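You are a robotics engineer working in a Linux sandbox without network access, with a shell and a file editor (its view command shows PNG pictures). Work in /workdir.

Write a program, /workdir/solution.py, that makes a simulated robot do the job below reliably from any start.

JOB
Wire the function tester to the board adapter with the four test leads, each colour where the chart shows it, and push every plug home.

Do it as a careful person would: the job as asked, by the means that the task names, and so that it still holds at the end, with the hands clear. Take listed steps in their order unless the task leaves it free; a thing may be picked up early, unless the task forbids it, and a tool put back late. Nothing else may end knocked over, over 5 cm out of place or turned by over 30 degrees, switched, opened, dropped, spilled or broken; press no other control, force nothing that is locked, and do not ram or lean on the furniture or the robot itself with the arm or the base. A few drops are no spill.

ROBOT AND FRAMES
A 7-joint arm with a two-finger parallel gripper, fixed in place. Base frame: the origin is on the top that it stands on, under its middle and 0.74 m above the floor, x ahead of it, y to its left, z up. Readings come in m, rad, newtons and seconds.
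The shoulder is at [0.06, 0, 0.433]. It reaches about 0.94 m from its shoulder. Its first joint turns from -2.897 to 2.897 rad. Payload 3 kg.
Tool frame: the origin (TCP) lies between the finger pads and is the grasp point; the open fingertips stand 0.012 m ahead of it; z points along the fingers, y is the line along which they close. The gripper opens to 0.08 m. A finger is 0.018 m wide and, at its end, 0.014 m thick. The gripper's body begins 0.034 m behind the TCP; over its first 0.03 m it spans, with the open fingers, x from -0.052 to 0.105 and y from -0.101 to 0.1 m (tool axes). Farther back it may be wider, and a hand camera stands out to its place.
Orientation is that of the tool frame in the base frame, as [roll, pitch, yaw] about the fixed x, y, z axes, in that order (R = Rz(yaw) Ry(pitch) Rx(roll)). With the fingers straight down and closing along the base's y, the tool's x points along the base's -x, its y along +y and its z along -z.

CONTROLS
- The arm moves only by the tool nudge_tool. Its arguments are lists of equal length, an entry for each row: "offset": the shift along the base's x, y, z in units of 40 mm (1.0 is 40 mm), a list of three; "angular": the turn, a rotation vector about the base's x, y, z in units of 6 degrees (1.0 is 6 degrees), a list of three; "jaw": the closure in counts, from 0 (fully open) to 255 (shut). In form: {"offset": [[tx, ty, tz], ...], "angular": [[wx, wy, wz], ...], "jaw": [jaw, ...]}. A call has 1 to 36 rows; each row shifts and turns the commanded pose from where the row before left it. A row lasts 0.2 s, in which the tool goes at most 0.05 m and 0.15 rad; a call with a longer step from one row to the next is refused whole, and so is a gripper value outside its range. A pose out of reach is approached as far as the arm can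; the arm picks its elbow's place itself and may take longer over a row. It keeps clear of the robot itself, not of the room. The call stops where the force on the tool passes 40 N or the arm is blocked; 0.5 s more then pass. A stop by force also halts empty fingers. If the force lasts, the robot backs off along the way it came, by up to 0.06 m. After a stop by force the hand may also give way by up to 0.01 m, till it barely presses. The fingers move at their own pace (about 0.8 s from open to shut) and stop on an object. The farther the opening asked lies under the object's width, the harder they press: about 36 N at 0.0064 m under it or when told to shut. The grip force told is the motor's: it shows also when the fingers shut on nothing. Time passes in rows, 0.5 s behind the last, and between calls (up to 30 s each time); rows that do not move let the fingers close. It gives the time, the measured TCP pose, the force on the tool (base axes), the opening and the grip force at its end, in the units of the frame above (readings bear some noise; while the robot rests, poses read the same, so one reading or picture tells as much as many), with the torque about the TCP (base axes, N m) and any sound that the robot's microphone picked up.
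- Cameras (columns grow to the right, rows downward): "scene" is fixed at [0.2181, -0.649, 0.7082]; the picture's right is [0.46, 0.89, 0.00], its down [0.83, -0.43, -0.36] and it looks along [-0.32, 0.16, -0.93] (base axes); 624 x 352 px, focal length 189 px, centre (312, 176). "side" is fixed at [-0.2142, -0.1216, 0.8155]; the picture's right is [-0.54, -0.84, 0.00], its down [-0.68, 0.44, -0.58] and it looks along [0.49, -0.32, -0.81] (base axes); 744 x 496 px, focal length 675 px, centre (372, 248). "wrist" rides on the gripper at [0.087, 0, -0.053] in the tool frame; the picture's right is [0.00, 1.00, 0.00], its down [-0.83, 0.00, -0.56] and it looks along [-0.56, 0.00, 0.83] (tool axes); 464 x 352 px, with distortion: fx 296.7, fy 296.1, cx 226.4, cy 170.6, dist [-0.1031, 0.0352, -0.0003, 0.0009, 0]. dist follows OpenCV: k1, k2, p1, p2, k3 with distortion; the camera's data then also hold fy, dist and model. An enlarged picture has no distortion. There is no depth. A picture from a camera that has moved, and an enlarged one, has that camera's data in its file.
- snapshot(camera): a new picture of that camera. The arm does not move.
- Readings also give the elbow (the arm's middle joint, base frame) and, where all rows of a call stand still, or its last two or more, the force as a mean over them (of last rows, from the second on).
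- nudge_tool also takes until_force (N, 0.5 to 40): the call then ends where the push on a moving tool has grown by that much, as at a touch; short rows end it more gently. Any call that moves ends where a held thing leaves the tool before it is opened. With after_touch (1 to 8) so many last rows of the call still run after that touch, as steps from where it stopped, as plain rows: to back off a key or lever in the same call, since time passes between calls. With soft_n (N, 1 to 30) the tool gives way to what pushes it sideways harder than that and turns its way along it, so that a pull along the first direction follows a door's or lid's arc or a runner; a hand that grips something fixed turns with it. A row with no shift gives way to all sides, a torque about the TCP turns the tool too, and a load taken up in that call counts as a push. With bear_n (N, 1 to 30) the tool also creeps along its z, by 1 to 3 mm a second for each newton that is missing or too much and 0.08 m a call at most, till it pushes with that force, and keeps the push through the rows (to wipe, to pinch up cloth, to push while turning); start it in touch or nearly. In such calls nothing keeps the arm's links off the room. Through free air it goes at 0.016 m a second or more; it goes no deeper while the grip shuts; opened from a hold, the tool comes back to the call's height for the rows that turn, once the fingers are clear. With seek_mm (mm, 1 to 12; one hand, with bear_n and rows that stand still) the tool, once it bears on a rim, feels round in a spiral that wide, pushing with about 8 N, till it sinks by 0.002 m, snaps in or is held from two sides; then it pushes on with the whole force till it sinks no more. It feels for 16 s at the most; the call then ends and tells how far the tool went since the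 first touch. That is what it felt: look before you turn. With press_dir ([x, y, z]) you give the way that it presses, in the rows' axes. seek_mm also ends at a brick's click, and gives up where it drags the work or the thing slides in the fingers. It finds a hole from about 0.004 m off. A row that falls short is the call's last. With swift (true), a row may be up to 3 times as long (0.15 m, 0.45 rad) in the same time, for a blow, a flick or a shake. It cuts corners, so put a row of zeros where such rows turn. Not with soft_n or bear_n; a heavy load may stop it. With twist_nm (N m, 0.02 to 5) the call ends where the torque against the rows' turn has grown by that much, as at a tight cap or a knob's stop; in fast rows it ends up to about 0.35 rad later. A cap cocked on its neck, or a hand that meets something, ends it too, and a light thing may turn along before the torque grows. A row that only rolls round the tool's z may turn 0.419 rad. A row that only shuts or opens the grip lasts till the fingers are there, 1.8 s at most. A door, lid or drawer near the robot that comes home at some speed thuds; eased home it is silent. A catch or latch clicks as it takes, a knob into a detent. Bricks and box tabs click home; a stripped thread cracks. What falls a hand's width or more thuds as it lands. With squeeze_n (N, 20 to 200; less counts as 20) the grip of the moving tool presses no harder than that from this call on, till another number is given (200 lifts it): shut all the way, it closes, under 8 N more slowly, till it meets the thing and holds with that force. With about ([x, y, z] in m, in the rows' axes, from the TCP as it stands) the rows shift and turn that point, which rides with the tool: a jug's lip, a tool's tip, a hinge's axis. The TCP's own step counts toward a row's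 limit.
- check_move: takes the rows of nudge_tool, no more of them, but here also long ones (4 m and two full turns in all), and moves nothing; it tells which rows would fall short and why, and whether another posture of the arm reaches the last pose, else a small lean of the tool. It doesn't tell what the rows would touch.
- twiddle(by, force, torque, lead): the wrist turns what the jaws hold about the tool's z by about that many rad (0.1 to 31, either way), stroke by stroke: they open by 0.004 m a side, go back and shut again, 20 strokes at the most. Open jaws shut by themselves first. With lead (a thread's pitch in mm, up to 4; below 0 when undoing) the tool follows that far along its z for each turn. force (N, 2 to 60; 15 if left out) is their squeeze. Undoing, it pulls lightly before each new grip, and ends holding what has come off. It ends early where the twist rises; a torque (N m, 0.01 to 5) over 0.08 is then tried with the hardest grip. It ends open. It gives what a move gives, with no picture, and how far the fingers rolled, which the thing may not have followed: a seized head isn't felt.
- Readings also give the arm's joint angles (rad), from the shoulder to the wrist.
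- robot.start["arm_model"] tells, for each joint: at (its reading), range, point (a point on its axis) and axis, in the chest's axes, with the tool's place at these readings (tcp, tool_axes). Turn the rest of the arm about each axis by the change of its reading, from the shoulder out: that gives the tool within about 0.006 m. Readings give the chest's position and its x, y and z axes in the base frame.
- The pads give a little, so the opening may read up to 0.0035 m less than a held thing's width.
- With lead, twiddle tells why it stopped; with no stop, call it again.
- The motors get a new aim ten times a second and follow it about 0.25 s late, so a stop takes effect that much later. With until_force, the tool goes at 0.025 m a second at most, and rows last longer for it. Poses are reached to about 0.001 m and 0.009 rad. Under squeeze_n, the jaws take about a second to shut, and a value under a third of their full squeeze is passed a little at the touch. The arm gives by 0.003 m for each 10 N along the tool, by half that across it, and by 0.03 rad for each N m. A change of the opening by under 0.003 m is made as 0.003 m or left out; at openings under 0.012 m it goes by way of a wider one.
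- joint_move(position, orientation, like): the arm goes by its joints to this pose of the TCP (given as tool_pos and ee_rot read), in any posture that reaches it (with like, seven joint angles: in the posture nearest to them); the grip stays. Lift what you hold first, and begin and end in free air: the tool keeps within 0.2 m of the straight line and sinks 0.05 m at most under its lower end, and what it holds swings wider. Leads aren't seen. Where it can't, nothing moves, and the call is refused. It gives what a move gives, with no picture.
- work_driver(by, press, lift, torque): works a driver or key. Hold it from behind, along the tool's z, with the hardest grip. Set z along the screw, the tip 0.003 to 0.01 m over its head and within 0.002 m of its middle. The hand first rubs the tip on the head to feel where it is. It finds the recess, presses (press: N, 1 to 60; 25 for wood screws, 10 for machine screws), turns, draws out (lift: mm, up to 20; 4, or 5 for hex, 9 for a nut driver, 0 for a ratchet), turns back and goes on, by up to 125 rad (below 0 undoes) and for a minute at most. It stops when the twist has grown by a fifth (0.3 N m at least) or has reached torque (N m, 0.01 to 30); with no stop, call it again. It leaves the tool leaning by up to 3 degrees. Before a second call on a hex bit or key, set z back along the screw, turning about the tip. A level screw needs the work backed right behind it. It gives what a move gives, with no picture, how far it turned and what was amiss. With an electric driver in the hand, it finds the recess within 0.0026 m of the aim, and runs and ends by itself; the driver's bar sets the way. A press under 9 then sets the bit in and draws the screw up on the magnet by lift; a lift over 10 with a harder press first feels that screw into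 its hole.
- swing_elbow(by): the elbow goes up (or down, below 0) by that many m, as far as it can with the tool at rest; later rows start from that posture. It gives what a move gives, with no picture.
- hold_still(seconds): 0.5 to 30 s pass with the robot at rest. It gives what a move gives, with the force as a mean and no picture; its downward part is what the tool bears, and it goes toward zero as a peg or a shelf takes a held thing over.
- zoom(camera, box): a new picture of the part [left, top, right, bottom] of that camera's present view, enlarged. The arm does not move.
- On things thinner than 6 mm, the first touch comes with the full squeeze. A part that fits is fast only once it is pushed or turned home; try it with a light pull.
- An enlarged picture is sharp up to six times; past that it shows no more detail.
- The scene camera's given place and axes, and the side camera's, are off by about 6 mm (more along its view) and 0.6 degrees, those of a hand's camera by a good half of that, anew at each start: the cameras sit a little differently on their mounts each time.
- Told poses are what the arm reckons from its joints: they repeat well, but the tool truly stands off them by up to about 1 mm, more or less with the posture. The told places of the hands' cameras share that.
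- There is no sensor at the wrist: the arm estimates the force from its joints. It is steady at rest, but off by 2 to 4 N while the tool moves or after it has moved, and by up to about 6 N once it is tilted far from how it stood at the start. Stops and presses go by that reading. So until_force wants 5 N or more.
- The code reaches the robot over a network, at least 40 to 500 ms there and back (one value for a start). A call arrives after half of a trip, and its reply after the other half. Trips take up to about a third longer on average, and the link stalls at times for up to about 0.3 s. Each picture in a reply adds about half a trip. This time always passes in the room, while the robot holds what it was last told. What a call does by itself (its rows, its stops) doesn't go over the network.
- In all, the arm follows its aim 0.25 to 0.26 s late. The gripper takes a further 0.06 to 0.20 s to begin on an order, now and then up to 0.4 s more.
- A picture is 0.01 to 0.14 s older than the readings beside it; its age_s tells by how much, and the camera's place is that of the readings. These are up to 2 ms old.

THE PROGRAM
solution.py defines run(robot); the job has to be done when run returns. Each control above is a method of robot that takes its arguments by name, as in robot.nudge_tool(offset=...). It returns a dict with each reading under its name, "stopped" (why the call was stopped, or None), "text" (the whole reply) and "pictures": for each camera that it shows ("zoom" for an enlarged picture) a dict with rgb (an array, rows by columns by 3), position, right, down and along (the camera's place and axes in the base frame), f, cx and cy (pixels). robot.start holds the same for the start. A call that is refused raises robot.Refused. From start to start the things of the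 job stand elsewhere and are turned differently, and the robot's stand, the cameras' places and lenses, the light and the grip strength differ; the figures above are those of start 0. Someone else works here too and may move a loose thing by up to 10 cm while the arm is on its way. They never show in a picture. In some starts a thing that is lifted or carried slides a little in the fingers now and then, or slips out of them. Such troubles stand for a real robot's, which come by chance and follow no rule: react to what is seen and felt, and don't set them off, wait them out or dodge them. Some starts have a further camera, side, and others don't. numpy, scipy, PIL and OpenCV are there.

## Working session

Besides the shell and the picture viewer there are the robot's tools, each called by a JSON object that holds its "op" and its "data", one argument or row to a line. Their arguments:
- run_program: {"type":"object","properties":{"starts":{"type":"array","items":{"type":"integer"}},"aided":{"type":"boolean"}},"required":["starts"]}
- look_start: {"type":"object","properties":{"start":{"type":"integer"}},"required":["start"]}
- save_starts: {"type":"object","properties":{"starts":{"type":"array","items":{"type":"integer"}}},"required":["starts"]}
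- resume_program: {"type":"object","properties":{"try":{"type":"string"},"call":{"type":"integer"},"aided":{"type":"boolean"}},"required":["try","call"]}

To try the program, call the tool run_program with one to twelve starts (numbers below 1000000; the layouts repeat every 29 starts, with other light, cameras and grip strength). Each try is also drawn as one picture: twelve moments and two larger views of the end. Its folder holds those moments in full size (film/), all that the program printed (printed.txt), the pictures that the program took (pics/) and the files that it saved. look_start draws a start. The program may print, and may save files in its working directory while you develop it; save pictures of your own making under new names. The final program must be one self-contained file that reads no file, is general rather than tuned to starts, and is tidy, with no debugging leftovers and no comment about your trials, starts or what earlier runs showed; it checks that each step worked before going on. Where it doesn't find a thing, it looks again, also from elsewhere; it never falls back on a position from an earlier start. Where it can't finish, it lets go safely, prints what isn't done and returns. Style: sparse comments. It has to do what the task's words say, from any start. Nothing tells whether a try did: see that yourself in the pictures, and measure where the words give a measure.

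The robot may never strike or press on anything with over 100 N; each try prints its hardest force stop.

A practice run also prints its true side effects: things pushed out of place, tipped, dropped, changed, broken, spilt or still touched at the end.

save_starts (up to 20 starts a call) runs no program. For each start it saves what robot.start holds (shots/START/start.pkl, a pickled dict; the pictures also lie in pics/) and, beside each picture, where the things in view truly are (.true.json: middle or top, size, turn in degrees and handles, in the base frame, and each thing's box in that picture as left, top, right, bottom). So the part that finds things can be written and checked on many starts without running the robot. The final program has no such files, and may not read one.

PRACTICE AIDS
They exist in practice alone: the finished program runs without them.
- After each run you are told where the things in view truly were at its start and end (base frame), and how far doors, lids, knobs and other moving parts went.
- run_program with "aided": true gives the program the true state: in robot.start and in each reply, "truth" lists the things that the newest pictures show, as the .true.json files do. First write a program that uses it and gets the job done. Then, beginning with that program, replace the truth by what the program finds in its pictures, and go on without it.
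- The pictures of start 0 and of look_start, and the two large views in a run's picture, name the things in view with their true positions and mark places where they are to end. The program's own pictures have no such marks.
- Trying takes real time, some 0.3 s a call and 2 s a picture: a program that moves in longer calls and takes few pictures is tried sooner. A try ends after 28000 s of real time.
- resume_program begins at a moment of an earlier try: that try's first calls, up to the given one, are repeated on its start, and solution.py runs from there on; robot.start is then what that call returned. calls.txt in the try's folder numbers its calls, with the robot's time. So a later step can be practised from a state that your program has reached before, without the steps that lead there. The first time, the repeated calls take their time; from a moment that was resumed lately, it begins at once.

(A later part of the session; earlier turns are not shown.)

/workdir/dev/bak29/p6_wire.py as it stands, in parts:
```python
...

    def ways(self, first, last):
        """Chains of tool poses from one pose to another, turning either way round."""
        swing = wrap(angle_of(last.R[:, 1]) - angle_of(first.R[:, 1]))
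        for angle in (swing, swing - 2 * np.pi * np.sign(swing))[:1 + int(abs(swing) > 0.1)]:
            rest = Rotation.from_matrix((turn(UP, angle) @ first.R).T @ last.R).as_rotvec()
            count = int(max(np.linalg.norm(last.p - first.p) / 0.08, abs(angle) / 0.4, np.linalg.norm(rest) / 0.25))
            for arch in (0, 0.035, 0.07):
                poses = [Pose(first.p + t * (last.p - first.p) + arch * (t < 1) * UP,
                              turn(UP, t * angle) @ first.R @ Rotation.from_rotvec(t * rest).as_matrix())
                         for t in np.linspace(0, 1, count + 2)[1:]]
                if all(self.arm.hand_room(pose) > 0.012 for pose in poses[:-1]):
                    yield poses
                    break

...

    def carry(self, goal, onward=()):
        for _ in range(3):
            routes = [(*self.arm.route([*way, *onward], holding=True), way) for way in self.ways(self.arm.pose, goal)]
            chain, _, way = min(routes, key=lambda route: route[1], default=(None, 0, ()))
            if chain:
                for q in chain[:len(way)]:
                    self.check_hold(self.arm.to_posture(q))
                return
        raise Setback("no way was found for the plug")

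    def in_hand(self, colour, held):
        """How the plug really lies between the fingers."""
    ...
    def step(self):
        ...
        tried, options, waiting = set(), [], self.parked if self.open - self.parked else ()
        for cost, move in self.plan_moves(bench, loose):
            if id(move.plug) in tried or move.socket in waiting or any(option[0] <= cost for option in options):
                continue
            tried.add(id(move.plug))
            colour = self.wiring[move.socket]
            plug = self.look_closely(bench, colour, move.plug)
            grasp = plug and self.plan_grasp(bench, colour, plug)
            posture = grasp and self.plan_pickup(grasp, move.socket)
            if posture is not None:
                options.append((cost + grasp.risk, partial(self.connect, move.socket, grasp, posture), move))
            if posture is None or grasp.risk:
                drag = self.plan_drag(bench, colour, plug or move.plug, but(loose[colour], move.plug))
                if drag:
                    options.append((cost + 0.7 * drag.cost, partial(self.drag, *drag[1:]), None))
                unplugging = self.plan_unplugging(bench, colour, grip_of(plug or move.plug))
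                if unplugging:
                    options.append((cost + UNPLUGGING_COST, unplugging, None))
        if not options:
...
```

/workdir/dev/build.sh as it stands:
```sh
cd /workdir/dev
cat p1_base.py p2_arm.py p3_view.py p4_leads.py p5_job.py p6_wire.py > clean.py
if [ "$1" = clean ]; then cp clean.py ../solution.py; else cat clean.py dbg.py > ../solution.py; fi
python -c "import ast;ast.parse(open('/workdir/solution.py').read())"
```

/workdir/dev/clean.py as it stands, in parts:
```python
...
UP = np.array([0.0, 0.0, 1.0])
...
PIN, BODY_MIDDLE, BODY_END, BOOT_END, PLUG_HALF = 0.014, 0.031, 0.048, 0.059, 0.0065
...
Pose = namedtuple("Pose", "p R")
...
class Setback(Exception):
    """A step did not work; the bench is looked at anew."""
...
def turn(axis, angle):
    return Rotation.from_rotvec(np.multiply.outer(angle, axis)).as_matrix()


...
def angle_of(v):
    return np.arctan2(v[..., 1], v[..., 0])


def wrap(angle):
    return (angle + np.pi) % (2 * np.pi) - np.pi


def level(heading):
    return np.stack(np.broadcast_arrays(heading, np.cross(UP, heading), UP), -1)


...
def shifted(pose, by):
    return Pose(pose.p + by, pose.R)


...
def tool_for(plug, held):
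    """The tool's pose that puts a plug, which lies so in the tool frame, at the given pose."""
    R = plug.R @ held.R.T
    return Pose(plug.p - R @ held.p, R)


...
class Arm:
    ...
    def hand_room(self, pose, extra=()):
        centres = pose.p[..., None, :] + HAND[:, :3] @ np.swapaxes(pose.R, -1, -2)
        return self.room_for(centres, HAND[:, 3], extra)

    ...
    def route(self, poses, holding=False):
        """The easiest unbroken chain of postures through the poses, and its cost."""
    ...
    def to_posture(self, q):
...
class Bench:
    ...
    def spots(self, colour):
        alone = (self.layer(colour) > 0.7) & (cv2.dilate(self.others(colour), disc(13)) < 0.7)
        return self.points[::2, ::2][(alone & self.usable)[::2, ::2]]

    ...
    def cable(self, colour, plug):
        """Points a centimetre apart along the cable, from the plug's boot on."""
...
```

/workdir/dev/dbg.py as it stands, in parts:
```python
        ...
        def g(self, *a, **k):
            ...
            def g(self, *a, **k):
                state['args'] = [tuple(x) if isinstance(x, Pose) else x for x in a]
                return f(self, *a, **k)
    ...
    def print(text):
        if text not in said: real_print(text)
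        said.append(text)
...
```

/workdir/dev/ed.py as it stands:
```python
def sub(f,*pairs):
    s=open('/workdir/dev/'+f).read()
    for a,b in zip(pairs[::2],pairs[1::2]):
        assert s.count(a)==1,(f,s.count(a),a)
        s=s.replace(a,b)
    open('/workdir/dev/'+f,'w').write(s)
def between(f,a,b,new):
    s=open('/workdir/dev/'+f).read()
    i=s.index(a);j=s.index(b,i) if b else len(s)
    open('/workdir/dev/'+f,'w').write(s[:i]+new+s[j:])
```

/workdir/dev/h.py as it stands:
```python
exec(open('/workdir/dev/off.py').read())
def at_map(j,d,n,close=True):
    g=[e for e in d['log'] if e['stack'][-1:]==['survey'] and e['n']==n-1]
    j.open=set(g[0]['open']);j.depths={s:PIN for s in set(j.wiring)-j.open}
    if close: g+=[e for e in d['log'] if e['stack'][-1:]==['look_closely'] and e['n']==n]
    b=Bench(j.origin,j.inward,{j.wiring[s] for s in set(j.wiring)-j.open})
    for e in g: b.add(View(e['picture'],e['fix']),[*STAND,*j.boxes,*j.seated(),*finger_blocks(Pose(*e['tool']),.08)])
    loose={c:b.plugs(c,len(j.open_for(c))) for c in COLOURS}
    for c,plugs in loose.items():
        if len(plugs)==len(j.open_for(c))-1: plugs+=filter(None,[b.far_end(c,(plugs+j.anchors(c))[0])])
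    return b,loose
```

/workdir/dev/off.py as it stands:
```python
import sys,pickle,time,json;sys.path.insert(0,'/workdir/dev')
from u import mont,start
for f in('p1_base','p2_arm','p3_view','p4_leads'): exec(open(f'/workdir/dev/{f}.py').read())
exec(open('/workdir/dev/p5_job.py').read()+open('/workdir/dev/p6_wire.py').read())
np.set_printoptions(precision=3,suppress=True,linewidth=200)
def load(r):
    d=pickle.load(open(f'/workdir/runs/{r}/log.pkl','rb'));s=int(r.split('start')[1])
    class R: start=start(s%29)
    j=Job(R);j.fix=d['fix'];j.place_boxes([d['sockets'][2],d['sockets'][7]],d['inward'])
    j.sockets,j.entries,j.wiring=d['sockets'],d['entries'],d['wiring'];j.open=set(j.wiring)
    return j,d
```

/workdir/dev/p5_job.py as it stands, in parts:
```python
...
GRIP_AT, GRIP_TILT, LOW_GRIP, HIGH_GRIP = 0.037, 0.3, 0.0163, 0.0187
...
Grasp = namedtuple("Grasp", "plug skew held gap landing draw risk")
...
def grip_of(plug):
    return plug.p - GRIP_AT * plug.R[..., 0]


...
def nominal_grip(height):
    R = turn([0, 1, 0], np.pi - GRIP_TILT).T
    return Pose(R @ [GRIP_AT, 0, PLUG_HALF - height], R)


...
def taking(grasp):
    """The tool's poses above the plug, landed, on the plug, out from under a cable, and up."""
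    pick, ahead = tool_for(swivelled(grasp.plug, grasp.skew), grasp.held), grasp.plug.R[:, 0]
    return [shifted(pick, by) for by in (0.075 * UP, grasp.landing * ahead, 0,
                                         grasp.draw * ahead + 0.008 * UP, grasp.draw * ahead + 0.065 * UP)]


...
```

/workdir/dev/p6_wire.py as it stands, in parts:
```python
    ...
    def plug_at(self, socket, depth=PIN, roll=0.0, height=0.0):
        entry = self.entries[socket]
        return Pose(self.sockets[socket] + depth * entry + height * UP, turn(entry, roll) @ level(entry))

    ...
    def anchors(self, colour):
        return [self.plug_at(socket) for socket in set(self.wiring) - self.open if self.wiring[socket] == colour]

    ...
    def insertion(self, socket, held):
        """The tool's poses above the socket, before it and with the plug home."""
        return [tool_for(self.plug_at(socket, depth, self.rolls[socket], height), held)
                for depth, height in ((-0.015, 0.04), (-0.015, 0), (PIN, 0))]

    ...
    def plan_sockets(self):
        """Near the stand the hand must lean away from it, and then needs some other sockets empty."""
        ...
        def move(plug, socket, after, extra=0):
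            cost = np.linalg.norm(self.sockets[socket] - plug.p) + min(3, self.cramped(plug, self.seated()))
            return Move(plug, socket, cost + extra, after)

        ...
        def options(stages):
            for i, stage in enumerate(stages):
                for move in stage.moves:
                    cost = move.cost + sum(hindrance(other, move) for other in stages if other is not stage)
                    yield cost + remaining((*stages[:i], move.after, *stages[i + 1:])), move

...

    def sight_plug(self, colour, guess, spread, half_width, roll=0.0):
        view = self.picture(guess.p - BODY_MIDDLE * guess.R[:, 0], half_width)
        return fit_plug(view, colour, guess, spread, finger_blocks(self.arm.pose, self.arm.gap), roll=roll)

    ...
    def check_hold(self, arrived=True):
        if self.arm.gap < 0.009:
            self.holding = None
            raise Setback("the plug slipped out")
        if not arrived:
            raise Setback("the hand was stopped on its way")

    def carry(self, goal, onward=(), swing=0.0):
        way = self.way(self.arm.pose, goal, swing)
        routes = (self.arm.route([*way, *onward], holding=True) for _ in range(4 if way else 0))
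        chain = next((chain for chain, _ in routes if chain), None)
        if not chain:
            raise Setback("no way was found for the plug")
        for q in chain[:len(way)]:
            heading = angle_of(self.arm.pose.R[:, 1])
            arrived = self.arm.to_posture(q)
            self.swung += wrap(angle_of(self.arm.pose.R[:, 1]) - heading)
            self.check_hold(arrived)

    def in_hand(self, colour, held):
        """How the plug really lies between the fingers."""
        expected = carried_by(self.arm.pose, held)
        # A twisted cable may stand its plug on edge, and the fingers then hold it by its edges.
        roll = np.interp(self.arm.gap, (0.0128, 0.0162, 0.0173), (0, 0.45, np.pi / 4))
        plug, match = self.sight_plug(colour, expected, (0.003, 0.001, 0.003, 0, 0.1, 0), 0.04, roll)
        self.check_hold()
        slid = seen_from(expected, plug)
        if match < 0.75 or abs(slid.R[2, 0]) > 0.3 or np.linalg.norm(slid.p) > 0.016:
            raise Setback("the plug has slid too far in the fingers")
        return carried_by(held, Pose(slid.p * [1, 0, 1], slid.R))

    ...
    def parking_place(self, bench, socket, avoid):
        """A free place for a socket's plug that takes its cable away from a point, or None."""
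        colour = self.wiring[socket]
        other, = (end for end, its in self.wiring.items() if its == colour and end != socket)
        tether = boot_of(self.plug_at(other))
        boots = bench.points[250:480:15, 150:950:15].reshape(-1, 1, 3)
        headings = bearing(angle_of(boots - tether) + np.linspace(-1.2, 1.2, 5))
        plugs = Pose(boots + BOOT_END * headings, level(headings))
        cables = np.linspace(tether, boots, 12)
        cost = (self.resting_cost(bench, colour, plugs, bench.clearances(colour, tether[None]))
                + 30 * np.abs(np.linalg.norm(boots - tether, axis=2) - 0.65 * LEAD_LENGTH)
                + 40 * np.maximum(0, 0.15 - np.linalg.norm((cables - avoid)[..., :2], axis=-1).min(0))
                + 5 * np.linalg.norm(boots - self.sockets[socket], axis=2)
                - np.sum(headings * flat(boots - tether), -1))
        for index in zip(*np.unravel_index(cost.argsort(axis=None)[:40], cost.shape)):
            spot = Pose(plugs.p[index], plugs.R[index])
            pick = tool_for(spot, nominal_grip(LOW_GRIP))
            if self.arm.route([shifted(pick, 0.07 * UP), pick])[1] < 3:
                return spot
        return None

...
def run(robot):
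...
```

```bash
cd /workdir/dev && cat > t40.py <<'P'
exec(open('/workdir/dev/h.py').read())
import glob,re
def one(run):
    j,d=load(run); T=open(f'../runs/{run}/trace.txt').read()
    out=[];tot=0
    for blk in T.split('MAP ')[1:]:
        n=int(blk.split()[0]); m=re.search(r'> connect \((\d)',blk)
        E=[e for e in d['log'] if e['n']==n and 'take' in e['stack']]
        if not m or not E: continue
        s=int(m.group(1)); c,g=E[0]['args'][:2]; g=Pose(*g); tot+=1
        goal=j.plug_at(s); swing=wrap(angle_of(goal.R[:,0])-angle_of(g.R[:,0]))
        if abs(swing)<0.7: continue
        b,loose=at_map(j,d,n); cable=b.cable(c,g)
        a,bb=np.unwrap(angle_of(g.p-cable)),angle_of(goal.p-.1*j.inward-cable)
        need=a-a[0]+wrap(bb-a)+wrap(angle_of(goal.R[:,0])-bb)
        k=np.round((need-swing)/2/np.pi).astype(int)
        P=b.spots(c).mean(0); A,B=angle_of(g.p-P),angle_of(goal.p-P)
        old=wrap(angle_of(goal.R[:,0])-B)+wrap(B-A)-wrap(angle_of(g.R[:,0])-A)
        if k[:30].any() or abs(old-swing)>1: out.append(f'{run[1:]} map{n} s{s} anch{len(j.anchors(c))} swing {swing:.2f} old {old:.2f} '+''.join('0+-'[x] if abs(x)<2 else '*' for x in k))
    return tot,out
from multiprocessing import Pool
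R=[r[8:] for r in sorted(glob.glob('../runs/029_*')+glob.glob('../runs/024_*')+glob.glob('../runs/032_*'))]
with Pool(6) as p: res=p.map(one,R)
print(sum(r[0] for r in res)); print('\n'.join(l for r in res for l in r[1]))
P
python t40.py
```

```text
339
24_start79 map5 s0 anch1 swing 0.87 old 0.87 00000000000000000000---------------------------
24_start83 map25 s0 anch1 swing 2.36 old -3.92 0000000---------------------------------------
29_start103 map9 s6 anch1 swing -0.78 old -0.78 00000000000000000000000000000+++++++++++++++++
29_start99 map15 s3 anch1 swing -2.70 old -2.70 ++0000000000000000000000000000000000
32_start130 map18 s3 anch0 swing 1.57 old -4.71 000000000000000000000000000000------------------
32_start130 map32 s3 anch0 swing -2.01 old -2.01 +++++++++++0000000000000000000000000000000000000
32_start130 map36 s3 anch0 swing -1.92 old -1.92 ++++++++++00000000000000000000000000000000000000
32_start130 map43 s8 anch0 swing -1.83 old -1.83 ++++++++++
```

```bash
cd /workdir/dev && cp bak29/p5_job.py bak29/p6_wire.py . && python - <<'P'
from ed import *
between('p6_wire.py','    def ways(self','    def sight_plug','''    def way(self, first, last, long_way=False):
        """A clear chain of tool poses from one pose to another, or None."""
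        swing = wrap(angle_of(last.R[:, 1]) - angle_of(first.R[:, 1]))
        if long_way:
            swing -= np.copysign(2 * np.pi, swing)
        rest = Rotation.from_matrix((turn(UP, swing) @ first.R).T @ last.R).as_rotvec()
        count = int(max(np.linalg.norm(last.p - first.p) / 0.08, abs(swing) / 0.4, np.linalg.norm(rest) / 0.25))
        for arch in (0, 0.035, 0.07):
            poses = [Pose(first.p + t * (last.p - first.p) + arch * (t < 1) * UP,
                          turn(UP, t * swing) @ first.R @ Rotation.from_rotvec(t * rest).as_matrix())
                     for t in np.linspace(0, 1, count + 2)[1:]]
            if all(self.arm.hand_room(pose) > 0.012 for pose in poses[:-1]):
                return poses
        return None

    def plan_pickup(self, grasp, socket):
        """The posture above the plug from which it can be carried to the socket, or None; and the added risk.

        Turning the long way round may wind the cable round the fingers."""
        poses = taking(grasp)
        for long_way in (False, False, True):
            way = self.way(poses[-1], self.show_poses[socket], long_way)
            chain = way and self.arm.route(poses + way)[0]
            if chain:
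                return chain[0], 1.5 * long_way
        return None, 0

''')
between('p6_wire.py','    def carry(self','    def in_hand','''    def carry(self, goal, onward=()):
        for long_way in (False, False, False, False, True, True):
            way = self.way(self.arm.pose, goal, long_way)
            chain = way and self.arm.route([*way, *onward], holding=True)[0]
            if chain:
                for q in chain[:len(way)]:
                    self.check_hold(self.arm.to_posture(q))
                return
        raise Setback("no way was found for the plug")

''')
sub('p6_wire.py',
'''            posture = grasp and self.plan_pickup(grasp, move.socket)
            if posture is not None:
                options.append((cost + grasp.risk, partial''','''            posture, risk = self.plan_pickup(grasp, move.socket) if grasp else (None, 0)
            if posture is not None:
                options.append((cost + grasp.risk + risk, partial''',
'''            pick = tool_for(spot, nominal_grip(LOW_GRIP))
            if self.arm.route([shifted(pick, 0.07 * UP), pick])[1] < 3:
                return spot''','''            pick = tool_for(spot, nominal_grip(LOW_GRIP))
            way = self.way(out, shifted(pick, 0.07 * UP))
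            if way and self.arm.route([way[-1], pick])[1] < 3 and self.arm.route([out, *way])[0]:
                return spot''',
'''        for index in zip(*np.unravel_index(cost.argsort(axis=None)[:40], cost.shape)):''',
'''        out = self.insertion(socket, nominal_grip(LOW_GRIP))[0]
        for index in zip(*np.unravel_index(cost.argsort(axis=None)[:60], cost.shape)):''')
P
sh build.sh; cat > t41.py <<'P'
exec(open('/workdir/dev/h.py').read())
j,d=load('032_start130');j.plan_sockets()
print(j.arm.low,j.arm.high)
un=lambda p:np.round([(p-j.origin)@j.along,(p-j.origin)@j.inward],3).tolist()
for n,s in ((19,8),(25,5),(23,6)):
    b,loose=at_map(j,d,n); t=time.time(); sp=j.parking_place(b,s,grip_of(loose['yellow'][0]) if loose['yellow'] else j.sockets[5]); print(n,sp and (un(sp.p),angle_of(sp.R[:,0])),time.time()-t)
# which headings can be carried the short way
for name,run in (('C','032_start130'),('A','032_start120'),('B','032_start122')):
  j,d=load(run);j.plan_sockets()
  for s in (0,4,5,9):
    for u,n in ((-.25,-.2),(0,-.2),(.25,-.2)):
        row=''
        for h in np.arange(-3,3.01,.25):
            plug=Pose(j.origin+u*j.along+n*j.inward+PLUG_HALF*UP,level(turn(UP,h)@j.inward))
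            p,r=j.plan_pickup(Grasp(plug,0,nominal_grip(LOW_GRIP),.024,0,0,0),s); row+='x' if p is None else 'L' if r else '.'
        print(name,s,u,row,flush=True)
P
timeout 570 python t41.py
```

```text
[-2.862 -1.728 -2.862  0.105 -2.862 -0.576 -3.648] [2.862 1.728 2.862 3.037 2.862 3.124 2.077]
19 ([0.124, -0.239], np.float64(1.501466151338654)) 0.6659519672393799
25 ([0.183, -0.276], np.float64(1.3855909885806446)) 0.6643462181091309
23 ([0.101, -0.236], np.float64(1.0279937270210455)) 0.6544508934020996
C 0 -0.25 LLLLLLLLLLL..............
C 0 0 LLLLLLLLLL...............
C 0 0.25 LLLLLLLLLLLL.x...xxxxxx..
C 4 -0.25 LLLLLLLLLLL..............
C 4 0 LLLLLLLLLL...............
C 4 0.25 ......LL.LLL.........xx..
C 5 -0.25 .........................
C 5 0 .........................
C 5 0.25 .....................xx..
C 9 -0.25 .........................
C 9 0 .........................
C 9 0.25 .....................xx..
A 0 -0.25 .........................
A 0 0 .......................L.
A 0 0.25 .............xxxxxxxxxLLL
A 4 -0.25 .........................
A 4 0 .......................LL
A 4 0.25 .............xxxxxxxxxLLL
A 5 -0.25 .........................
A 5 0 .......................LL
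A 5 0.25 .............xxxxxxxxxLLL
A 9 -0.25 .........................
A 9 0 .......................LL
A 9 0.25 .............xxxxxxxxxLLL
B 0 -0.25 ..xx.....................
B 0 0 ........................L
B 0 0.25 ...............xxxxxxxLLL
B 4 -0.25 ...x.....................
B 4 0 ........................L
B 4 0.25 ...............xxxxxxxLLL
B 5 -0.25 ...x.....................
B 5 0 ........................L
B 5 0.25 ...............xxxxxxxLLL
B 9 -0.25 ...x.....................
B 9 0 ........................L
B 9 0.25 ...............xxxxxxxLLL
```

{"op": "run_program", "data": {
  "starts": [130,159,132,133,139,142,143,137,138,141,146,148]
}}

```text
start 130: the program ran to its end; ended at 850 s after 534 calls; force stops 0; side effects: none; picture: runs/033_start130/film.png
truly, at the start (base frame, m): red test lead middle [0.306, -0.263, 0.003]; red test plug middle [0.18, -0.345, 0.007], turned 102.0 degrees; red test plug middle [0.158, -0.238, 0.007], turned 101.0 degrees; black test lead middle [0.264, -0.613, 0.003]; black test plug middle [0.167, -0.728, 0.007], turned 118.0 degrees; black test plug middle [0.115, -0.631, 0.007], turned 118.0 degrees; yellow test lead middle [0.244, -0.208, 0.004]; yellow test plug middle [0.1, -0.167, 0.007], turned 53.0 degrees; yellow test plug middle [0.167, -0.079, 0.007], turned 52.0 degrees; blue test lead middle [0.311, -0.466, 0.003]; blue test plug middle [0.193, -0.559, 0.007], turned 107.0 degrees; blue test plug middle [0.161, -0.454, 0.007], turned 107.0 degrees
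truly, at the end (base frame, m): red test lead middle [0.176, -0.442, 0.012]; red test plug middle [0.07, -0.615, 0.036], turned 90.0 degrees; red test plug middle [0.071, -0.305, 0.036], turned 91.0 degrees; black test lead middle [0.165, -0.403, 0.021]; black test plug middle [0.07, -0.225, 0.036], turned 90.0 degrees; black test plug middle [0.07, -0.575, 0.036], turned 91.0 degrees; yellow test lead middle [0.185, -0.407, 0.019]; yellow test plug middle [0.07, -0.495, 0.036], turned 91.0 degrees; yellow test plug middle [0.07, -0.345, 0.036], turned 90.0 degrees; blue test lead middle [0.19, -0.334, 0.016]; blue test plug middle [0.07, -0.455, 0.036], turned 90.0 degrees; blue test plug middle [0.071, -0.185, 0.036], turned 89.0 degrees; wiring chart middle [-0.169, -0.395, 0.133], turned 89.0 degrees
Done: all plugs are home.
END open set() time 850.1 calls 534 setbacks 1 drags 3

start 159: the program ran to its end; ended at 1278 s after 674 calls; force stops 0; side effects: none; picture: runs/033_start159/film.png
truly, at the start (base frame, m): red test lead middle [0.306, -0.263, 0.003]; red test plug middle [0.18, -0.345, 0.007], turned 102.0 degrees; red test plug middle [0.158, -0.238, 0.007], turned 101.0 degrees; black test lead middle [0.264, -0.613, 0.003]; black test plug middle [0.167, -0.728, 0.007], turned 118.0 degrees; black test plug middle [0.115, -0.631, 0.007], turned 118.0 degrees; yellow test lead middle [0.244, -0.208, 0.004]; yellow test plug middle [0.1, -0.167, 0.007], turned 53.0 degrees; yellow test plug middle [0.167, -0.079, 0.007], turned 52.0 degrees; blue test lead middle [0.311, -0.466, 0.003]; blue test plug middle [0.193, -0.559, 0.007], turned 107.0 degrees; blue test plug middle [0.161, -0.454, 0.007], turned 107.0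 degrees; wiring chart middle [-0.169, -0.395, 0.133], turned 89.0 degrees
truly, at the end (base frame, m): red test lead middle [0.178, -0.441, 0.013]; red test plug middle [0.07, -0.615, 0.036], turned 91.0 degrees; red test plug middle [0.071, -0.305, 0.036], turned 90.0 degrees; black test lead middle [0.168, -0.404, 0.021]; black test plug middle [0.07, -0.225, 0.036], turned 90.0 degrees; black test plug middle [0.07, -0.575, 0.036], turned 91.0 degrees; yellow test lead middle [0.198, -0.433, 0.022]; yellow test plug middle [0.071, -0.345, 0.036], turned -90.0 degrees; yellow test plug middle [0.07, -0.495, 0.036], turned 90.0 degrees; blue test lead middle [0.191, -0.339, 0.014]; blue test plug middle [0.07, -0.455, 0.036], turned 90.0 degrees; blue test plug middle [0.071, -0.186, 0.036], turned 88.0 degrees; wiring chart middle [-0.169, -0.395, 0.133], turned 89.0 degrees
Trying again: the cable was not drawn all the way.
Done: all plugs are home.
END open set() time 1277.5 calls 674 setbacks 4 drags 8

start 132: the program ran to its end; ended at 713 s after 494 calls; force stops 0; side effects: none; picture: runs/033_start132/film.png
truly, at the start (base frame, m): red test lead middle [0.287, -0.397, 0.004]; red test plug middle [0.162, -0.481, 0.007], turned 104.0 degrees; red test plug middle [0.138, -0.373, 0.007], turned 101.0 degrees; black test lead middle [0.281, -0.698, 0.003]; black test plug middle [0.143, -0.759, 0.007], turned 93.0 degrees; black test plug middle [0.138, -0.649, 0.007], turned 93.0 degrees; yellow test lead middle [0.258, -0.331, 0.003]; yellow test plug middle [0.108, -0.317, 0.007], turned 65.0 degrees; yellow test plug middle [0.158, -0.219, 0.007], turned 66.0 degrees; blue test lead middle [0.333, -0.47, 0.004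]; blue test plug middle [0.18, -0.529, 0.007], turned 93.0 degrees; blue test plug middle [0.207, -0.413, 0.007], turned 94.0 degrees; wiring chart middle [-0.172, -0.4, 0.133], turned 90.0 degrees
truly, at the end (base frame, m): red test lead middle [0.183, -0.458, 0.013]; red test plug middle [0.07, -0.615, 0.036], turned 90.0 degrees; red test plug middle [0.071, -0.305, 0.036], turned 91.0 degrees; black test lead middle [0.172, -0.405, 0.021]; black test plug middle [0.07, -0.225, 0.036], turned 90.0 degrees; black test plug middle [0.07, -0.575, 0.036], turned 90.0 degrees; yellow test lead middle [0.201, -0.396, 0.017]; yellow test plug middle [0.071, -0.495, 0.036], turned 90.0 degrees; yellow test plug middle [0.07, -0.345, 0.036], turned 90.0 degrees; blue test lead middle [0.192, -0.332, 0.015]; blue test plug middle [0.07, -0.455, 0.036], turned 90.0 degrees; blue test plug middle [0.07, -0.185, 0.036], turned 90.0 degrees; wiring chart middle [-0.172, -0.4, 0.133], turned 90.0 degrees
Done: all plugs are home.
END open set() time 713.2 calls 494 setbacks 1 drags 2

start 133: the program ran to its end; ended at 919 s after 595 calls; force stops 0; side effects: none; picture: runs/033_start133/film.png
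truly, at the start (base frame, m): red test lead middle [0.284, -0.237, 0.003]; red test plug middle [0.178, -0.339, 0.007], turned 108.0 degrees; red test plug middle [0.131, -0.239, 0.007], turned 112.0 degrees; black test lead middle [0.195, -0.7, 0.003]; black test plug middle [0.087, -0.803, 0.007], turned 112.0 degrees; black test plug middle [0.045, -0.701, 0.007], turned 112.0 degrees; yellow test lead middle [0.356, -0.184, 0.004]; yellow test plug middle [0.215, -0.185, 0.009], turned 65.0 degrees; yellow test plug middle [0.24, -0.077, 0.007], turned 64.0 degrees; blue test lead middle [0.272, -0.544, 0.003]; blue test plug middle [0.128, -0.587, 0.007], turned 85.0 degrees; blue test plug middle [0.137, -0.477, 0.007], turned 85.0 degrees
truly, at the end (base frame, m): red test lead middle [0.187, -0.462, 0.021]; red test plug middle [0.071, -0.615, 0.036], turned 90.0 degrees; red test plug middle [0.071, -0.305, 0.036], turned 90.0 degrees; black test lead middle [0.166, -0.4, 0.026]; black test plug middle [0.071, -0.225, 0.036], turned 90.0 degrees; black test plug middle [0.071, -0.575, 0.036], turned 90.0 degrees; yellow test lead middle [0.184, -0.392, 0.026]; yellow test plug middle [0.071, -0.345, 0.036], turned -90.0 degrees; yellow test plug middle [0.071, -0.495, 0.036], turned 90.0 degrees; blue test lead middle [0.175, -0.332, 0.034]; blue test plug middle [0.071, -0.185, 0.036], turned 90.0 degrees; blue test plug middle [0.071, -0.455, 0.036], turned 90.0 degrees; wiring chart middle [-0.162, -0.379, 0.133], turned 90.0 degrees
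Done: all plugs are home.
END open set() time 918.7 calls 595 setbacks 1 drags 6

start 139: the program ran to its end; ended at 1522 s after 984 calls; force stops 0; side effects: none; picture: runs/033_start139/film.png
truly, at the start (base frame, m): red test lead middle [0.334, -0.265, 0.004]; red test plug middle [0.235, -0.379, 0.007], turned 118.0 degrees; red test plug middle [0.186, -0.283, 0.007], turned 116.0 degrees; black test lead middle [0.29, -0.663, 0.003]; black test plug middle [0.162, -0.741, 0.007], turned 100.0 degrees; black test plug middle [0.142, -0.633, 0.007], turned 100.0 degrees; yellow test lead middle [0.311, -0.199, 0.004]; yellow test plug middle [0.163, -0.215, 0.007], turned 78.0 degrees; yellow test plug middle [0.188, -0.11, 0.007], turned 76.0 degrees; blue test lead middle [0.284, -0.468, 0.003]; blue test plug middle [0.169, -0.564, 0.007], turned 108.0 degrees; blue test plug middle [0.134, -0.459, 0.007], turned 108.0 degrees; wiring chart middle [-0.171, -0.4, 0.133], turned 90.0 degrees
truly, at the end (base frame, m): red test lead middle [0.167, -0.442, 0.019]; red test plug middle [0.07, -0.305, 0.036], turned 90.0 degrees; red test plug middle [0.07, -0.615, 0.036], turned 90.0 degrees; black test lead middle [0.171, -0.41, 0.02]; black test plug middle [0.07, -0.225, 0.036], turned 90.0 degrees; black test plug middle [0.07, -0.575, 0.036], turned 90.0 degrees; yellow test lead middle [0.169, -0.413, 0.019]; yellow test plug middle [0.07, -0.495, 0.036], turned 90.0 degrees; yellow test plug middle [0.07, -0.345, 0.036], turned 90.0 degrees; blue test lead middle [0.161, -0.365, 0.018]; blue test plug middle [0.07, -0.455, 0.036], turned 90.0 degrees; blue test plug middle [0.071, -0.185, 0.036], turned 89.0 degrees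; wiring chart middle [-0.171, -0.4, 0.133], turned 90.0 degrees
Trying again: the pin did not find the socket.
Trying again: the hand was stopped on its way.
Trying again: the plug was not reached.
Done: all plugs are home.
END open set() time 1522.0 calls 984 setbacks 6 drags 108

start 142: the program ran to its end; ended at 769 s after 496 calls; force stops 0; side effects: none; picture: runs/033_start142/film.png
truly, at the start (base frame, m): red test lead middle [0.315, -0.428, 0.004]; red test plug middle [0.172, -0.476, 0.007], turned 91.0 degrees; red test plug middle [0.177, -0.367, 0.007], turned 86.0 degrees; black test lead middle [0.261, -0.712, 0.003]; black test plug middle [0.114, -0.745, 0.007], turned 81.0 degrees; black test plug middle [0.13, -0.636, 0.007], turned 81.0 degrees; yellow test lead middle [0.254, -0.294, 0.003]; yellow test plug middle [0.105, -0.282, 0.007], turned 64.0 degrees; yellow test plug middle [0.153, -0.183, 0.007], turned 64.0 degrees; blue test lead middle [0.266, -0.472, 0.003]; blue test plug middle [0.136, -0.547, 0.007], turned 99.0 degrees; blue test plug middle [0.12, -0.438, 0.007], turned 99.0 degrees; wiring chart middle [-0.161, -0.446, 0.133], turned 90.0 degrees
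truly, at the end (base frame, m): red test lead middle [0.186, -0.462, 0.014]; red test plug middle [0.07, -0.615, 0.036], turned 91.0 degrees; red test plug middle [0.07, -0.305, 0.036], turned 90.0 degrees; black test lead middle [0.17, -0.402, 0.024]; black test plug middle [0.07, -0.225, 0.036], turned 90.0 degrees; black test plug middle [0.07, -0.575, 0.036], turned 90.0 degrees; yellow test lead middle [0.2, -0.39, 0.017]; yellow test plug middle [0.07, -0.495, 0.036], turned 91.0 degrees; yellow test plug middle [0.07, -0.345, 0.036], turned 90.0 degrees; blue test lead middle [0.193, -0.33, 0.014]; blue test plug middle [0.07, -0.455, 0.036], turned 90.0 degrees; blue test plug middle [0.071, -0.185, 0.036], turned 90.0 degrees; wiring chart middle [-0.161, -0.446, 0.133], turned 90.0 degrees
Done: all plugs are home.
END open set() time 768.4 calls 496 setbacks 1 drags 2

start 143: the program ran to its end; ended at 748 s after 480 calls; force stops 0; side effects: none; picture: runs/033_start143/film.png
truly, at the start (base frame, m): red test lead middle [0.358, -0.495, 0.004]; red test plug middle [0.214, -0.479, 0.007], turned 57.0 degrees; red test plug middle [0.251, -0.389, 0.009], turned 68.0 degrees; black test lead middle [0.234, -0.708, 0.003]; black test plug middle [0.084, -0.699, 0.007], turned 65.0 degrees; black test plug middle [0.13, -0.599, 0.007], turned 65.0 degrees; yellow test lead middle [0.342, -0.182, 0.003]; yellow test plug middle [0.268, -0.312, 0.007], turned 129.0 degrees; yellow test plug middle [0.199, -0.226, 0.007], turned 129.0 degrees; blue test lead middle [0.264, -0.46, 0.003]; blue test plug middle [0.115, -0.496, 0.007], turned 82.0 degrees; blue test plug middle [0.136, -0.388, 0.007], turned 85.0 degrees;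 wiring chart middle [-0.165, -0.411, 0.133], turned 90.0 degrees
truly, at the end (base frame, m): red test lead middle [0.17, -0.448, 0.03]; red test plug middle [0.071, -0.305, 0.036], turned 156.0 degrees; red test plug middle [0.07, -0.615, 0.036], turned 90.0 degrees; black test lead middle [0.173, -0.403, 0.031]; black test plug middle [0.071, -0.225, 0.036], turned 89.0 degrees; black test plug middle [0.07, -0.575, 0.036], turned 90.0 degrees; yellow test lead middle [0.205, -0.409, 0.013]; yellow test plug middle [0.07, -0.495, 0.036], turned 90.0 degrees; yellow test plug middle [0.07, -0.345, 0.036], turned 89.0 degrees; blue test lead middle [0.194, -0.322, 0.015]; blue test plug middle [0.07, -0.455, 0.036], turned 90.0 degrees; blue test plug middle [0.07, -0.185, 0.036], turned 90.0 degrees; wiring chart middle [-0.165, -0.411, 0.133], turned 90.0 degrees
Done: all plugs are home.
END open set() time 747.3 calls 480 setbacks 1 drags 1

start 137: the program ran to its end; ended at 680 s after 469 calls; force stops 0; side effects: none; picture: runs/033_start137/film.png
truly, at the start (base frame, m): red test lead middle [0.105, -0.433, 0.005]; red test plug middle [0.236, -0.36, 0.007], turned -84.0 degrees; red test plug middle [0.252, -0.476, 0.007], turned -85.0 degrees; black test lead middle [0.193, -0.414, 0.004]; black test plug middle [0.182, -0.265, 0.007], turned -16.0 degrees; black test plug middle [0.287, -0.297, 0.007], turned -18.0 degrees; yellow test lead middle [0.283, -0.665, 0.002]; yellow test plug middle [0.326, -0.521, 0.007], turned -38.0 degrees; yellow test plug middle [0.413, -0.588, 0.007], turned -38.0 degrees; blue test lead middle [0.161, -0.45, 0.005]; blue test plug middle [0.206, -0.307, 0.007], turned -41.0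 degrees; blue test plug middle [0.294, -0.379, 0.007], turned -39.0 degrees; wiring chart middle [0.534, -0.151, 0.133], turned -45.0 degrees
truly, at the end (base frame, m): red test lead middle [0.27, -0.349, 0.018]; red test plug middle [0.442, -0.4, 0.036], turned -45.0 degrees; red test plug middle [0.223, -0.181, 0.036], turned 135.0 degrees; black test lead middle [0.297, -0.38, 0.019]; black test plug middle [0.251, -0.209, 0.036], turned -45.0 degrees; black test plug middle [0.498, -0.456, 0.036], turned -45.0 degrees; yellow test lead middle [0.31, -0.422, 0.016]; yellow test plug middle [0.413, -0.372, 0.036], turned -45.0 degrees; yellow test plug middle [0.307, -0.266, 0.036], turned -45.0 degrees; blue test lead middle [0.338, -0.468, 0.021]; blue test plug middle [0.526, -0.485, 0.036], turned -45.0 degrees; blue test plug middle [0.336, -0.294, 0.036], turned 135.0 degrees; wiring chart middle [0.534, -0.151, 0.133], turned -45.0 degrees
Done: all plugs are home.
END open set() time 680.1 calls 469 setbacks 1 drags 1

start 138: the program ran to its end; ended at 927 s after 580 calls; force stops 0; side effects: none; picture: runs/033_start138/film.png
truly, at the start (base frame, m): red test lead middle [0.194, -0.42, 0.005]; red test plug middle [0.291, -0.31, 0.007], turned -66.0 degrees; red test plug middle [0.353, -0.417, 0.007], turned -70.0 degrees; black test lead middle [0.051, -0.288, 0.003]; black test plug middle [0.1, -0.146, 0.007], turned -41.0 degrees; black test plug middle [0.184, -0.217, 0.007], turned -41.0 degrees; yellow test lead middle [0.37, -0.653, 0.003]; yellow test plug middle [0.478, -0.548, 0.007], turned -67.0 degrees; yellow test plug middle [0.52, -0.649, 0.007], turned -67.0 degrees; blue test lead middle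 [0.197, -0.449, 0.003]; blue test plug middle [0.227, -0.302, 0.007], turned -32.0 degrees; blue test plug middle [0.318, -0.362, 0.007], turned -34.0 degrees
truly, at the end (base frame, m): red test lead middle [0.279, -0.382, 0.018]; red test plug middle [0.222, -0.181, 0.036], turned -45.0 degrees; red test plug middle [0.442, -0.4, 0.036], turned -45.0 degrees; black test lead middle [0.3, -0.407, 0.016]; black test plug middle [0.251, -0.209, 0.036], turned -45.0 degrees; black test plug middle [0.498, -0.456, 0.036], turned -45.0 degrees; yellow test lead middle [0.269, -0.396, 0.019]; yellow test plug middle [0.413, -0.372, 0.036], turned -45.0 degrees; yellow test plug middle [0.307, -0.266, 0.036], turned -45.0 degrees; blue test lead middle [0.34, -0.454, 0.015]; blue test plug middle [0.336, -0.294, 0.036], turned -45.0 degrees; blue test plug middle [0.526, -0.485, 0.036], turned -45.0 degrees; wiring chart middle [0.547, -0.16, 0.133], turned -45.0 degrees
Done: all plugs are home.
END open set() time 926.7 calls 580 setbacks 1 drags 5

start 141: the program ran to its end; ended at 942 s after 552 calls; force stops 0; side effects: none; picture: runs/033_start141/film.png
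truly, at the start (base frame, m): red test lead middle [0.132, -0.484, 0.003]; red test plug middle [0.22, -0.367, 0.007], turned -59.0 degrees; red test plug middle [0.284, -0.457, 0.007], turned -60.0 degrees; black test lead middle [0.129, -0.369, 0.005]; black test plug middle [0.173, -0.243, 0.007], turned -26.0 degrees; black test plug middle [0.271, -0.292, 0.007], turned -29.0 degrees; yellow test lead middle [0.339, -0.654, 0.003]; yellow test plug middle [0.463, -0.57, 0.007], turned -77.0 degrees; yellow test plug middle [0.487, -0.677, 0.007], turned -77.0 degrees; blue test lead middle [0.181, -0.384, 0.003]; blue test plug middle [0.236, -0.244, 0.007], turned -43.0 degrees; blue test plug middle [0.317, -0.319, 0.007], turned -43.0 degrees
truly, at the end (base frame, m): red test lead middle [0.25, -0.372, 0.015]; red test plug middle [0.222, -0.181, 0.036], turned -45.0 degrees; red test plug middle [0.442, -0.4, 0.036], turned -45.0 degrees; black test lead middle [0.296, -0.401, 0.018]; black test plug middle [0.251, -0.209, 0.036], turned -45.0 degrees; black test plug middle [0.498, -0.456, 0.036], turned -45.0 degrees; yellow test lead middle [0.261, -0.413, 0.018]; yellow test plug middle [0.307, -0.266, 0.036], turned -45.0 degrees; yellow test plug middle [0.413, -0.371, 0.036], turned -45.0 degrees; blue test lead middle [0.335, -0.459, 0.022]; blue test plug middle [0.526, -0.485, 0.036], turned -45.0 degrees; blue test plug middle [0.335, -0.294, 0.036], turned -45.0 degrees; wiring chart middle [0.508, -0.123, 0.133], turned -45.0 degrees
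Trying again: the pin did not find the socket.
Done: all plugs are home.
END open set() time 941.5 calls 552 setbacks 2 drags 2

start 146: the program ran to its end; ended at 947 s after 539 calls; force stops 0; side effects: none; picture: runs/033_start146/film.png
truly, at the start (base frame, m): red test lead middle [0.179, -0.523, 0.003]; red test plug middle [0.217, -0.378, 0.007], turned -36.0 degrees; red test plug middle [0.306, -0.443, 0.007], turned -36.0 degrees; black test lead middle [0.034, -0.241, 0.003]; black test plug middle [0.153, -0.148, 0.007], turned -73.0 degrees; black test plug middle [0.184, -0.253, 0.007], turned -73.0 degrees; yellow test lead middle [0.36, -0.615, 0.003]; yellow test plug middle [0.493, -0.547, 0.007], turned -84.0 degrees; yellow test plug middle [0.504, -0.656, 0.007], turned -84.0 degrees; blue test lead middle [0.095, -0.38, 0.003]; blue test plug middle [0.138, -0.236, 0.007], turned -38.0 degrees; blue test plug middle [0.224, -0.303, 0.007], turned -38.0 degrees
truly, at the end (base frame, m): red test lead middle [0.258, -0.378, 0.014]; red test plug middle [0.222, -0.181, 0.036], turned -45.0 degrees; red test plug middle [0.442, -0.4, 0.036], turned -45.0 degrees; black test lead middle [0.302, -0.409, 0.017]; black test plug middle [0.251, -0.209, 0.036], turned -45.0 degrees; black test plug middle [0.498, -0.456, 0.036], turned -45.0 degrees; yellow test lead middle [0.298, -0.42, 0.031]; yellow test plug middle [0.413, -0.372, 0.036], turned -45.0 degrees; yellow test plug middle [0.307, -0.266, 0.036], turned -45.0 degrees; blue test lead middle [0.341, -0.457, 0.029]; blue test plug middle [0.526, -0.485, 0.036], turned -45.0 degrees; blue test plug middle [0.335, -0.294, 0.036], turned -45.0 degrees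; wiring chart middle [0.581, -0.216, 0.133], turned -45.0 degrees
Done: all plugs are home.
END open set() time 946.3 calls 539 setbacks 1 drags 4

start 148: the program ran to its end; ended at 1606 s after 893 calls; force stops 0; side effects: none; picture: runs/033_start148/film.png
truly, at the start (base frame, m): red test lead middle [0.281, -0.622, 0.004]; red test plug middle [0.283, -0.465, 0.007], turned -19.0 degrees; red test plug middle [0.379, -0.517, 0.007], turned -23.0 degrees; black test lead middle [0.087, -0.419, 0.004]; black test plug middle [0.144, -0.28, 0.007], turned -44.0 degrees; black test plug middle [0.224, -0.356, 0.007], turned -44.0 degrees; yellow test lead middle [0.386, -0.679, 0.004]; yellow test plug middle [0.445, -0.541, 0.007], turned -44.0 degrees; yellow test plug middle [0.524, -0.618, 0.007], turned -45.0 degrees; blue test lead middle [0.169, -0.448, 0.003]; blue test plug middle [0.207, -0.303, 0.007], turned -36.0 degrees; blue test plug middle [0.296, -0.367, 0.007], turned -36.0 degrees; wiring chart middle [0.556, -0.173, 0.133], turned -45.0 degrees
truly, at the end (base frame, m): red test lead middle [0.284, -0.362, 0.017]; red test plug middle [0.442, -0.4, 0.036], turned -45.0 degrees; red test plug middle [0.223, -0.181, 0.036], turned -44.0 degrees; black test lead middle [0.31, -0.407, 0.023]; black test plug middle [0.251, -0.209, 0.036], turned -45.0 degrees; black test plug middle [0.498, -0.456, 0.036], turned 1.0 degrees; yellow test lead middle [0.272, -0.383, 0.016]; yellow test plug middle [0.413, -0.372, 0.036], turned -45.0 degrees; yellow test plug middle [0.307, -0.266, 0.036], turned -45.0 degrees; blue test lead middle [0.37, -0.441, 0.021]; blue test plug middle [0.336, -0.294, 0.036], turned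 -45.0 degrees; blue test plug middle [0.526, -0.485, 0.036], turned -45.0 degrees; wiring chart middle [0.556, -0.173, 0.133], turned -45.0 degrees
Trying again: the pin did not find the socket.
Done: all plugs are home.
END open set() time 1605.8 calls 893 setbacks 2 drags 402
```

```bash
cd /workdir/runs && for r in 032_start127 032_start129 033_start139 033_start141 033_start148; do echo == $r; python - $r <<'P'
import sys,re
L=open(f'/workdir/runs/{sys.argv[1]}/trace.txt').read().split('\n')
for i,l in enumerate(L):
    if 'did not find' in l:
        k=max(j for j in range(i) if '> connect' in L[j]); print(L[k][:60])
        m=max(j for j in range(i) if '> in_hand' in L[j])
        for x in L[m+1:i]:
            if '> ' not in x: print(re.sub(' +',' ',x).replace('stopped in row','STOP').replace("the force on the tool changed by as much as was",'').replace("until_force",'uf')[:260])
P
done
```

```text
== 032_start127
> connect (9,(P[245.4, -253.8, 6.5],0,P[-32.5, 0.0, 20.3],0.
 pic 40
 < sight_plug (P[460.9, -548.8, 52.0],0.9121)
 < in_hand P[-31.0, 0.0, 26.6]
 #214 t308 nudge {'uf': 10} [ 497.5 -512.4 46.6] F [ 0.1 -1.2 1.6] gap 12.2 
 #215 t309 nudge {'uf': 8} [ 504.8 -505.8 46.9] F [ 0.1 -1. 0.9] gap 12.2 
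 #216 t312 nudge {'uf': 7} [ 509.6 -500.7 46.7] F [-0.5 -1.5 1.3] gap 12.2 STOP 12:  ask 
 #217 t313 nudge [ 507.9 -502.9 46.5] F [-0.8 -0.4 0.9] gap 12.2 
 #218 t323 nudge {'seek_mm': 5} [ 514. -495.4 41.7] F [-1.5 -0.5 1.4] gap 12.2 STOP 5: it sank and bears again, or is held from two sides; ['the tool went since the first touch: [0.0045, 0.0052, -0.0049]', 'STOP 5: it sank and bears again, or is held from two 
 #219 t327 nudge {'uf': 21.582623445670716} [ 514.1 -495.2 41.9] F [-1.4 -0.9 0.2] gap 12.2 STOP 16:  ask 
 #220 t332 nudge {'uf': 30.37208218708819} [ 514.4 -495. 42.1] F [-0.3 -0.3 0.9] gap 12.2 STOP 22:  ask 
 #221 t334 nudge [ 514.5 -495.4 41.1] F [27.7 25.1 4.2] gap 12.2 
> connect (6,(P[413.1, -356.8, 6.5],0.2,P[-32.5, 0.0, 20.3],
 pic 59
 < sight_plug (P[377.4, -463.7, 61.4],0.9027)
 < in_hand P[-29.3, 0.0, 17.2]
 #351 t537 nudge {'uf': 10} [ 419. -421.9 46. ] F [-0.3 -1.6 1.2] gap 15.4 
 #352 t538 nudge {'uf': 8} [ 423.7 -417.3 46.1] F [-6.4 -4.2 1.8] gap 15.4 
 #353 t540 nudge {'uf': 7} [ 423.2 -416.4 45.9] F [-0.9 -2.3 0.8] gap 15.1 STOP 5:  aske 
 #354 t541 nudge [ 421.9 -419.4 46.1] F [-0.8 0.1 0.6] gap 15.1 
 #355 t558 nudge {'seek_mm': 5} [ 427. -414.3 50.1] F [-3.7 -7.4 1. ] gap 14.9 ['the tool went since the first touch: [0.0031, 0.0031, 0.0042]']
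 #356 t560 nudge [ 421.5 -419.2 49.6] F [ 0.8 -0.5 0.3] gap 14.9 
== 032_start129
> connect (9,(P[240.7, -283.0, 6.5],0,P[-32.5, 0.0, 20.3],0.
 pic 31
 < sight_plug (P[464.2, -549.9, 51.7],0.9238)
 < in_hand P[-30.1, 0.0, 26.5]
 #160 t217 nudge {'uf': 10} [ 501.1 -511.1 45.8] F [-0.9 3. -1. ] gap 12.1 
 #161 t218 nudge {'uf': 8} [ 507.7 -504.5 45.8] F [ 0.2 1.7 -2.6] gap 12.1 
 #162 t220 nudge {'uf': 7} [ 512.6 -499.7 45.8] F [-0.7 0.1 -3.4] gap 12.1 STOP 10:  ask 
 #163 t222 nudge [ 510.6 -501.9 45.5] F [ 0.8 1.9 -1.4] gap 12.1 
 #164 t232 nudge {'seek_mm': 5} [ 516.1 -495. 40.3] F [-2.1 1.4 -3.8] gap 12.1 STOP 5: it sank and bears again, or is held from two sides; ['the tool went since the first touch: [0.0036, 0.0042, -0.0053]', 'STOP 5: it sank and bears again, or is held from two 
 #165 t236 nudge {'uf': 22.517172888837468} [ 516.4 -494.5 40.6] F [-2.2 1. -4. ] gap 12.1 STOP 17:  ask 
 #166 t241 nudge {'uf': 31.16258303770437} [ 517. -494.2 41.2] F [-1.2 0.8 -1.8] gap 12.2 STOP 22:  ask 
 #167 t243 nudge [ 516.4 -494.9 40.5] F [24.1 23.1 0.7] gap 12.3 
== 033_start139
> connect (9,(P[102.1, -357.3, 6.5],0,P[-32.5, 0.0, 20.3],0.
 pic 40
 < sight_plug (P[159.2, -288.4, 53.8],0.8538)
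 < in_hand P[-32.3, 0.0, 24.5]
 #223 t340 nudge {'uf': 10} [ 108.3 -189.2 46.2] F [-0.5 2.6 0. ] gap 15.5 
 #224 t342 nudge {'uf': 8} [ 98.8 -189.5 46. ] F [-0.7 0.9 -1.4] gap 15.5 
 #225 t344 nudge {'uf': 7} [ 93.3 -189.4 46.4] F [ 0.5 2.7 -0.7] gap 15.5 STOP 9:  aske 
 #226 t345 nudge [ 95.8 -189. 46.1] F [-1.7 3.1 -0.8] gap 15.5 
 #227 t362 nudge {'seek_mm': 5} [ 91.2 -190.7 49.4] F [ 6.3 1.3 -2.2] gap 14.9 ['the tool went since the first touch: [-0.0018, -0.0011, 0.0033]']
 #228 t364 nudge [ 105.8 -191. 49.1] F [-2.1 1.5 -0.6] gap 14.9 
> connect (9,(P[119.4, -277.0, 6.5],0,P[-32.5, 0.0, 20.3],0.
 pic 113
 < sight_plug (P[161.9, -285.3, 52.8],0.9407)
 < in_hand P[-29.8, 0.0, 27.0]
 #703 t1083 nudge {'uf': 10} [ 108.3 -189.7 48.1] F [-2.9 2.5 -1.8] gap 12.2 
 #704 t1084 nudge {'uf': 8} [ 98.5 -189.3 47.8] F [-1.4 1.2 -1.6] gap 12.2 
 #705 t1086 nudge {'uf': 7} [ 92.5 -190. 48.1] F [ 0. 0.8 -3. ] gap 12.2 STOP 9:  aske 
 #706 t1087 nudge [ 95.7 -189.5 47.6] F [-1.2 3. -1.5] gap 12.2 
 #707 t1104 nudge {'seek_mm': 5} [ 92.2 -187.1 52.9] F [ 7.1 0. -2.3] gap 12.2 ['the tool went since the first touch: [0.0, 0.0026, 0.0047]']
 #708 t1106 nudge [ 106.4 -185.8 51.6] F [-2.7 2.8 -3. ] gap 12.2 
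== 033_start141
> connect (9,(P[134.2, -271.8, 6.5],0,P[-32.5, 0.0, 20.3],0.
 pic 67
 < sight_plug (P[461.0, -548.8, 52.8],0.9141)
 < in_hand P[-31.2, 0.0, 26.5]
 #402 t672 nudge {'uf': 10} [ 498.7 -512.5 47.3] F [ 0.8 -0.8 0.6] gap 12.0 
 #403 t674 nudge {'uf': 8} [ 505.9 -505.7 47.2] F [-0.3 -1.5 0.3] gap 12.0 
 #404 t677 nudge {'uf': 7} [ 510.5 -500.7 47.4] F [-1.1 -3. 0.9] gap 12.0 STOP 12:  ask 
 #405 t678 nudge [ 508.3 -502.4 47.6] F [-0.1 -2.1 1.4] gap 12.0 
 #406 t696 nudge {'seek_mm': 5} [ 512.7 -502.2 52.7] F [-8.7 -5.4 0.9] gap 12.0 ['the tool went since the first touch: [0.0019, -0.0018, 0.005]']
 #407 t697 nudge [ 504.1 -511.5 52.3] F [ 0.9 -1. 0.7] gap 12.0 
== 033_start148
> connect (9,(P[216.2, -321.2, 6.5],-0.2,P[-32.5, 0.0, 20.3]
 pic 65
 < sight_plug (P[462.4, -548.6, 67.1],0.898)
 < in_hand P[-27.5, 0.0, 10.7]
 #374 t666 nudge {'uf': 10} [ 507.5 -504.1 47.2] F [0.6 0.7 1.9] gap 12.2 
 #375 t667 nudge {'uf': 8} [ 511.6 -499.5 47.2] F [-4.9 -1.9 1.7] gap 12.2 
 #376 t669 nudge {'uf': 7} [ 511.4 -499.4 47.4] F [-1.5 -0.2 -0.2] gap 12.2 STOP 6:  aske 
 #377 t670 nudge [ 509.9 -501.4 47.3] F [-1.3 0.2 -0.3] gap 12.2 
 #378 t688 nudge {'seek_mm': 5} [ 513.5 -500.7 51.5] F [-8.3 -1.3 1.2] gap 12.2 ['the tool went since the first touch: [0.0018, -0.0016, 0.0046]']
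 #379 t689 nudge [ 512.9 -502.5 51.7] F [-1.5 3.7 -1.1] gap 12.2 
```

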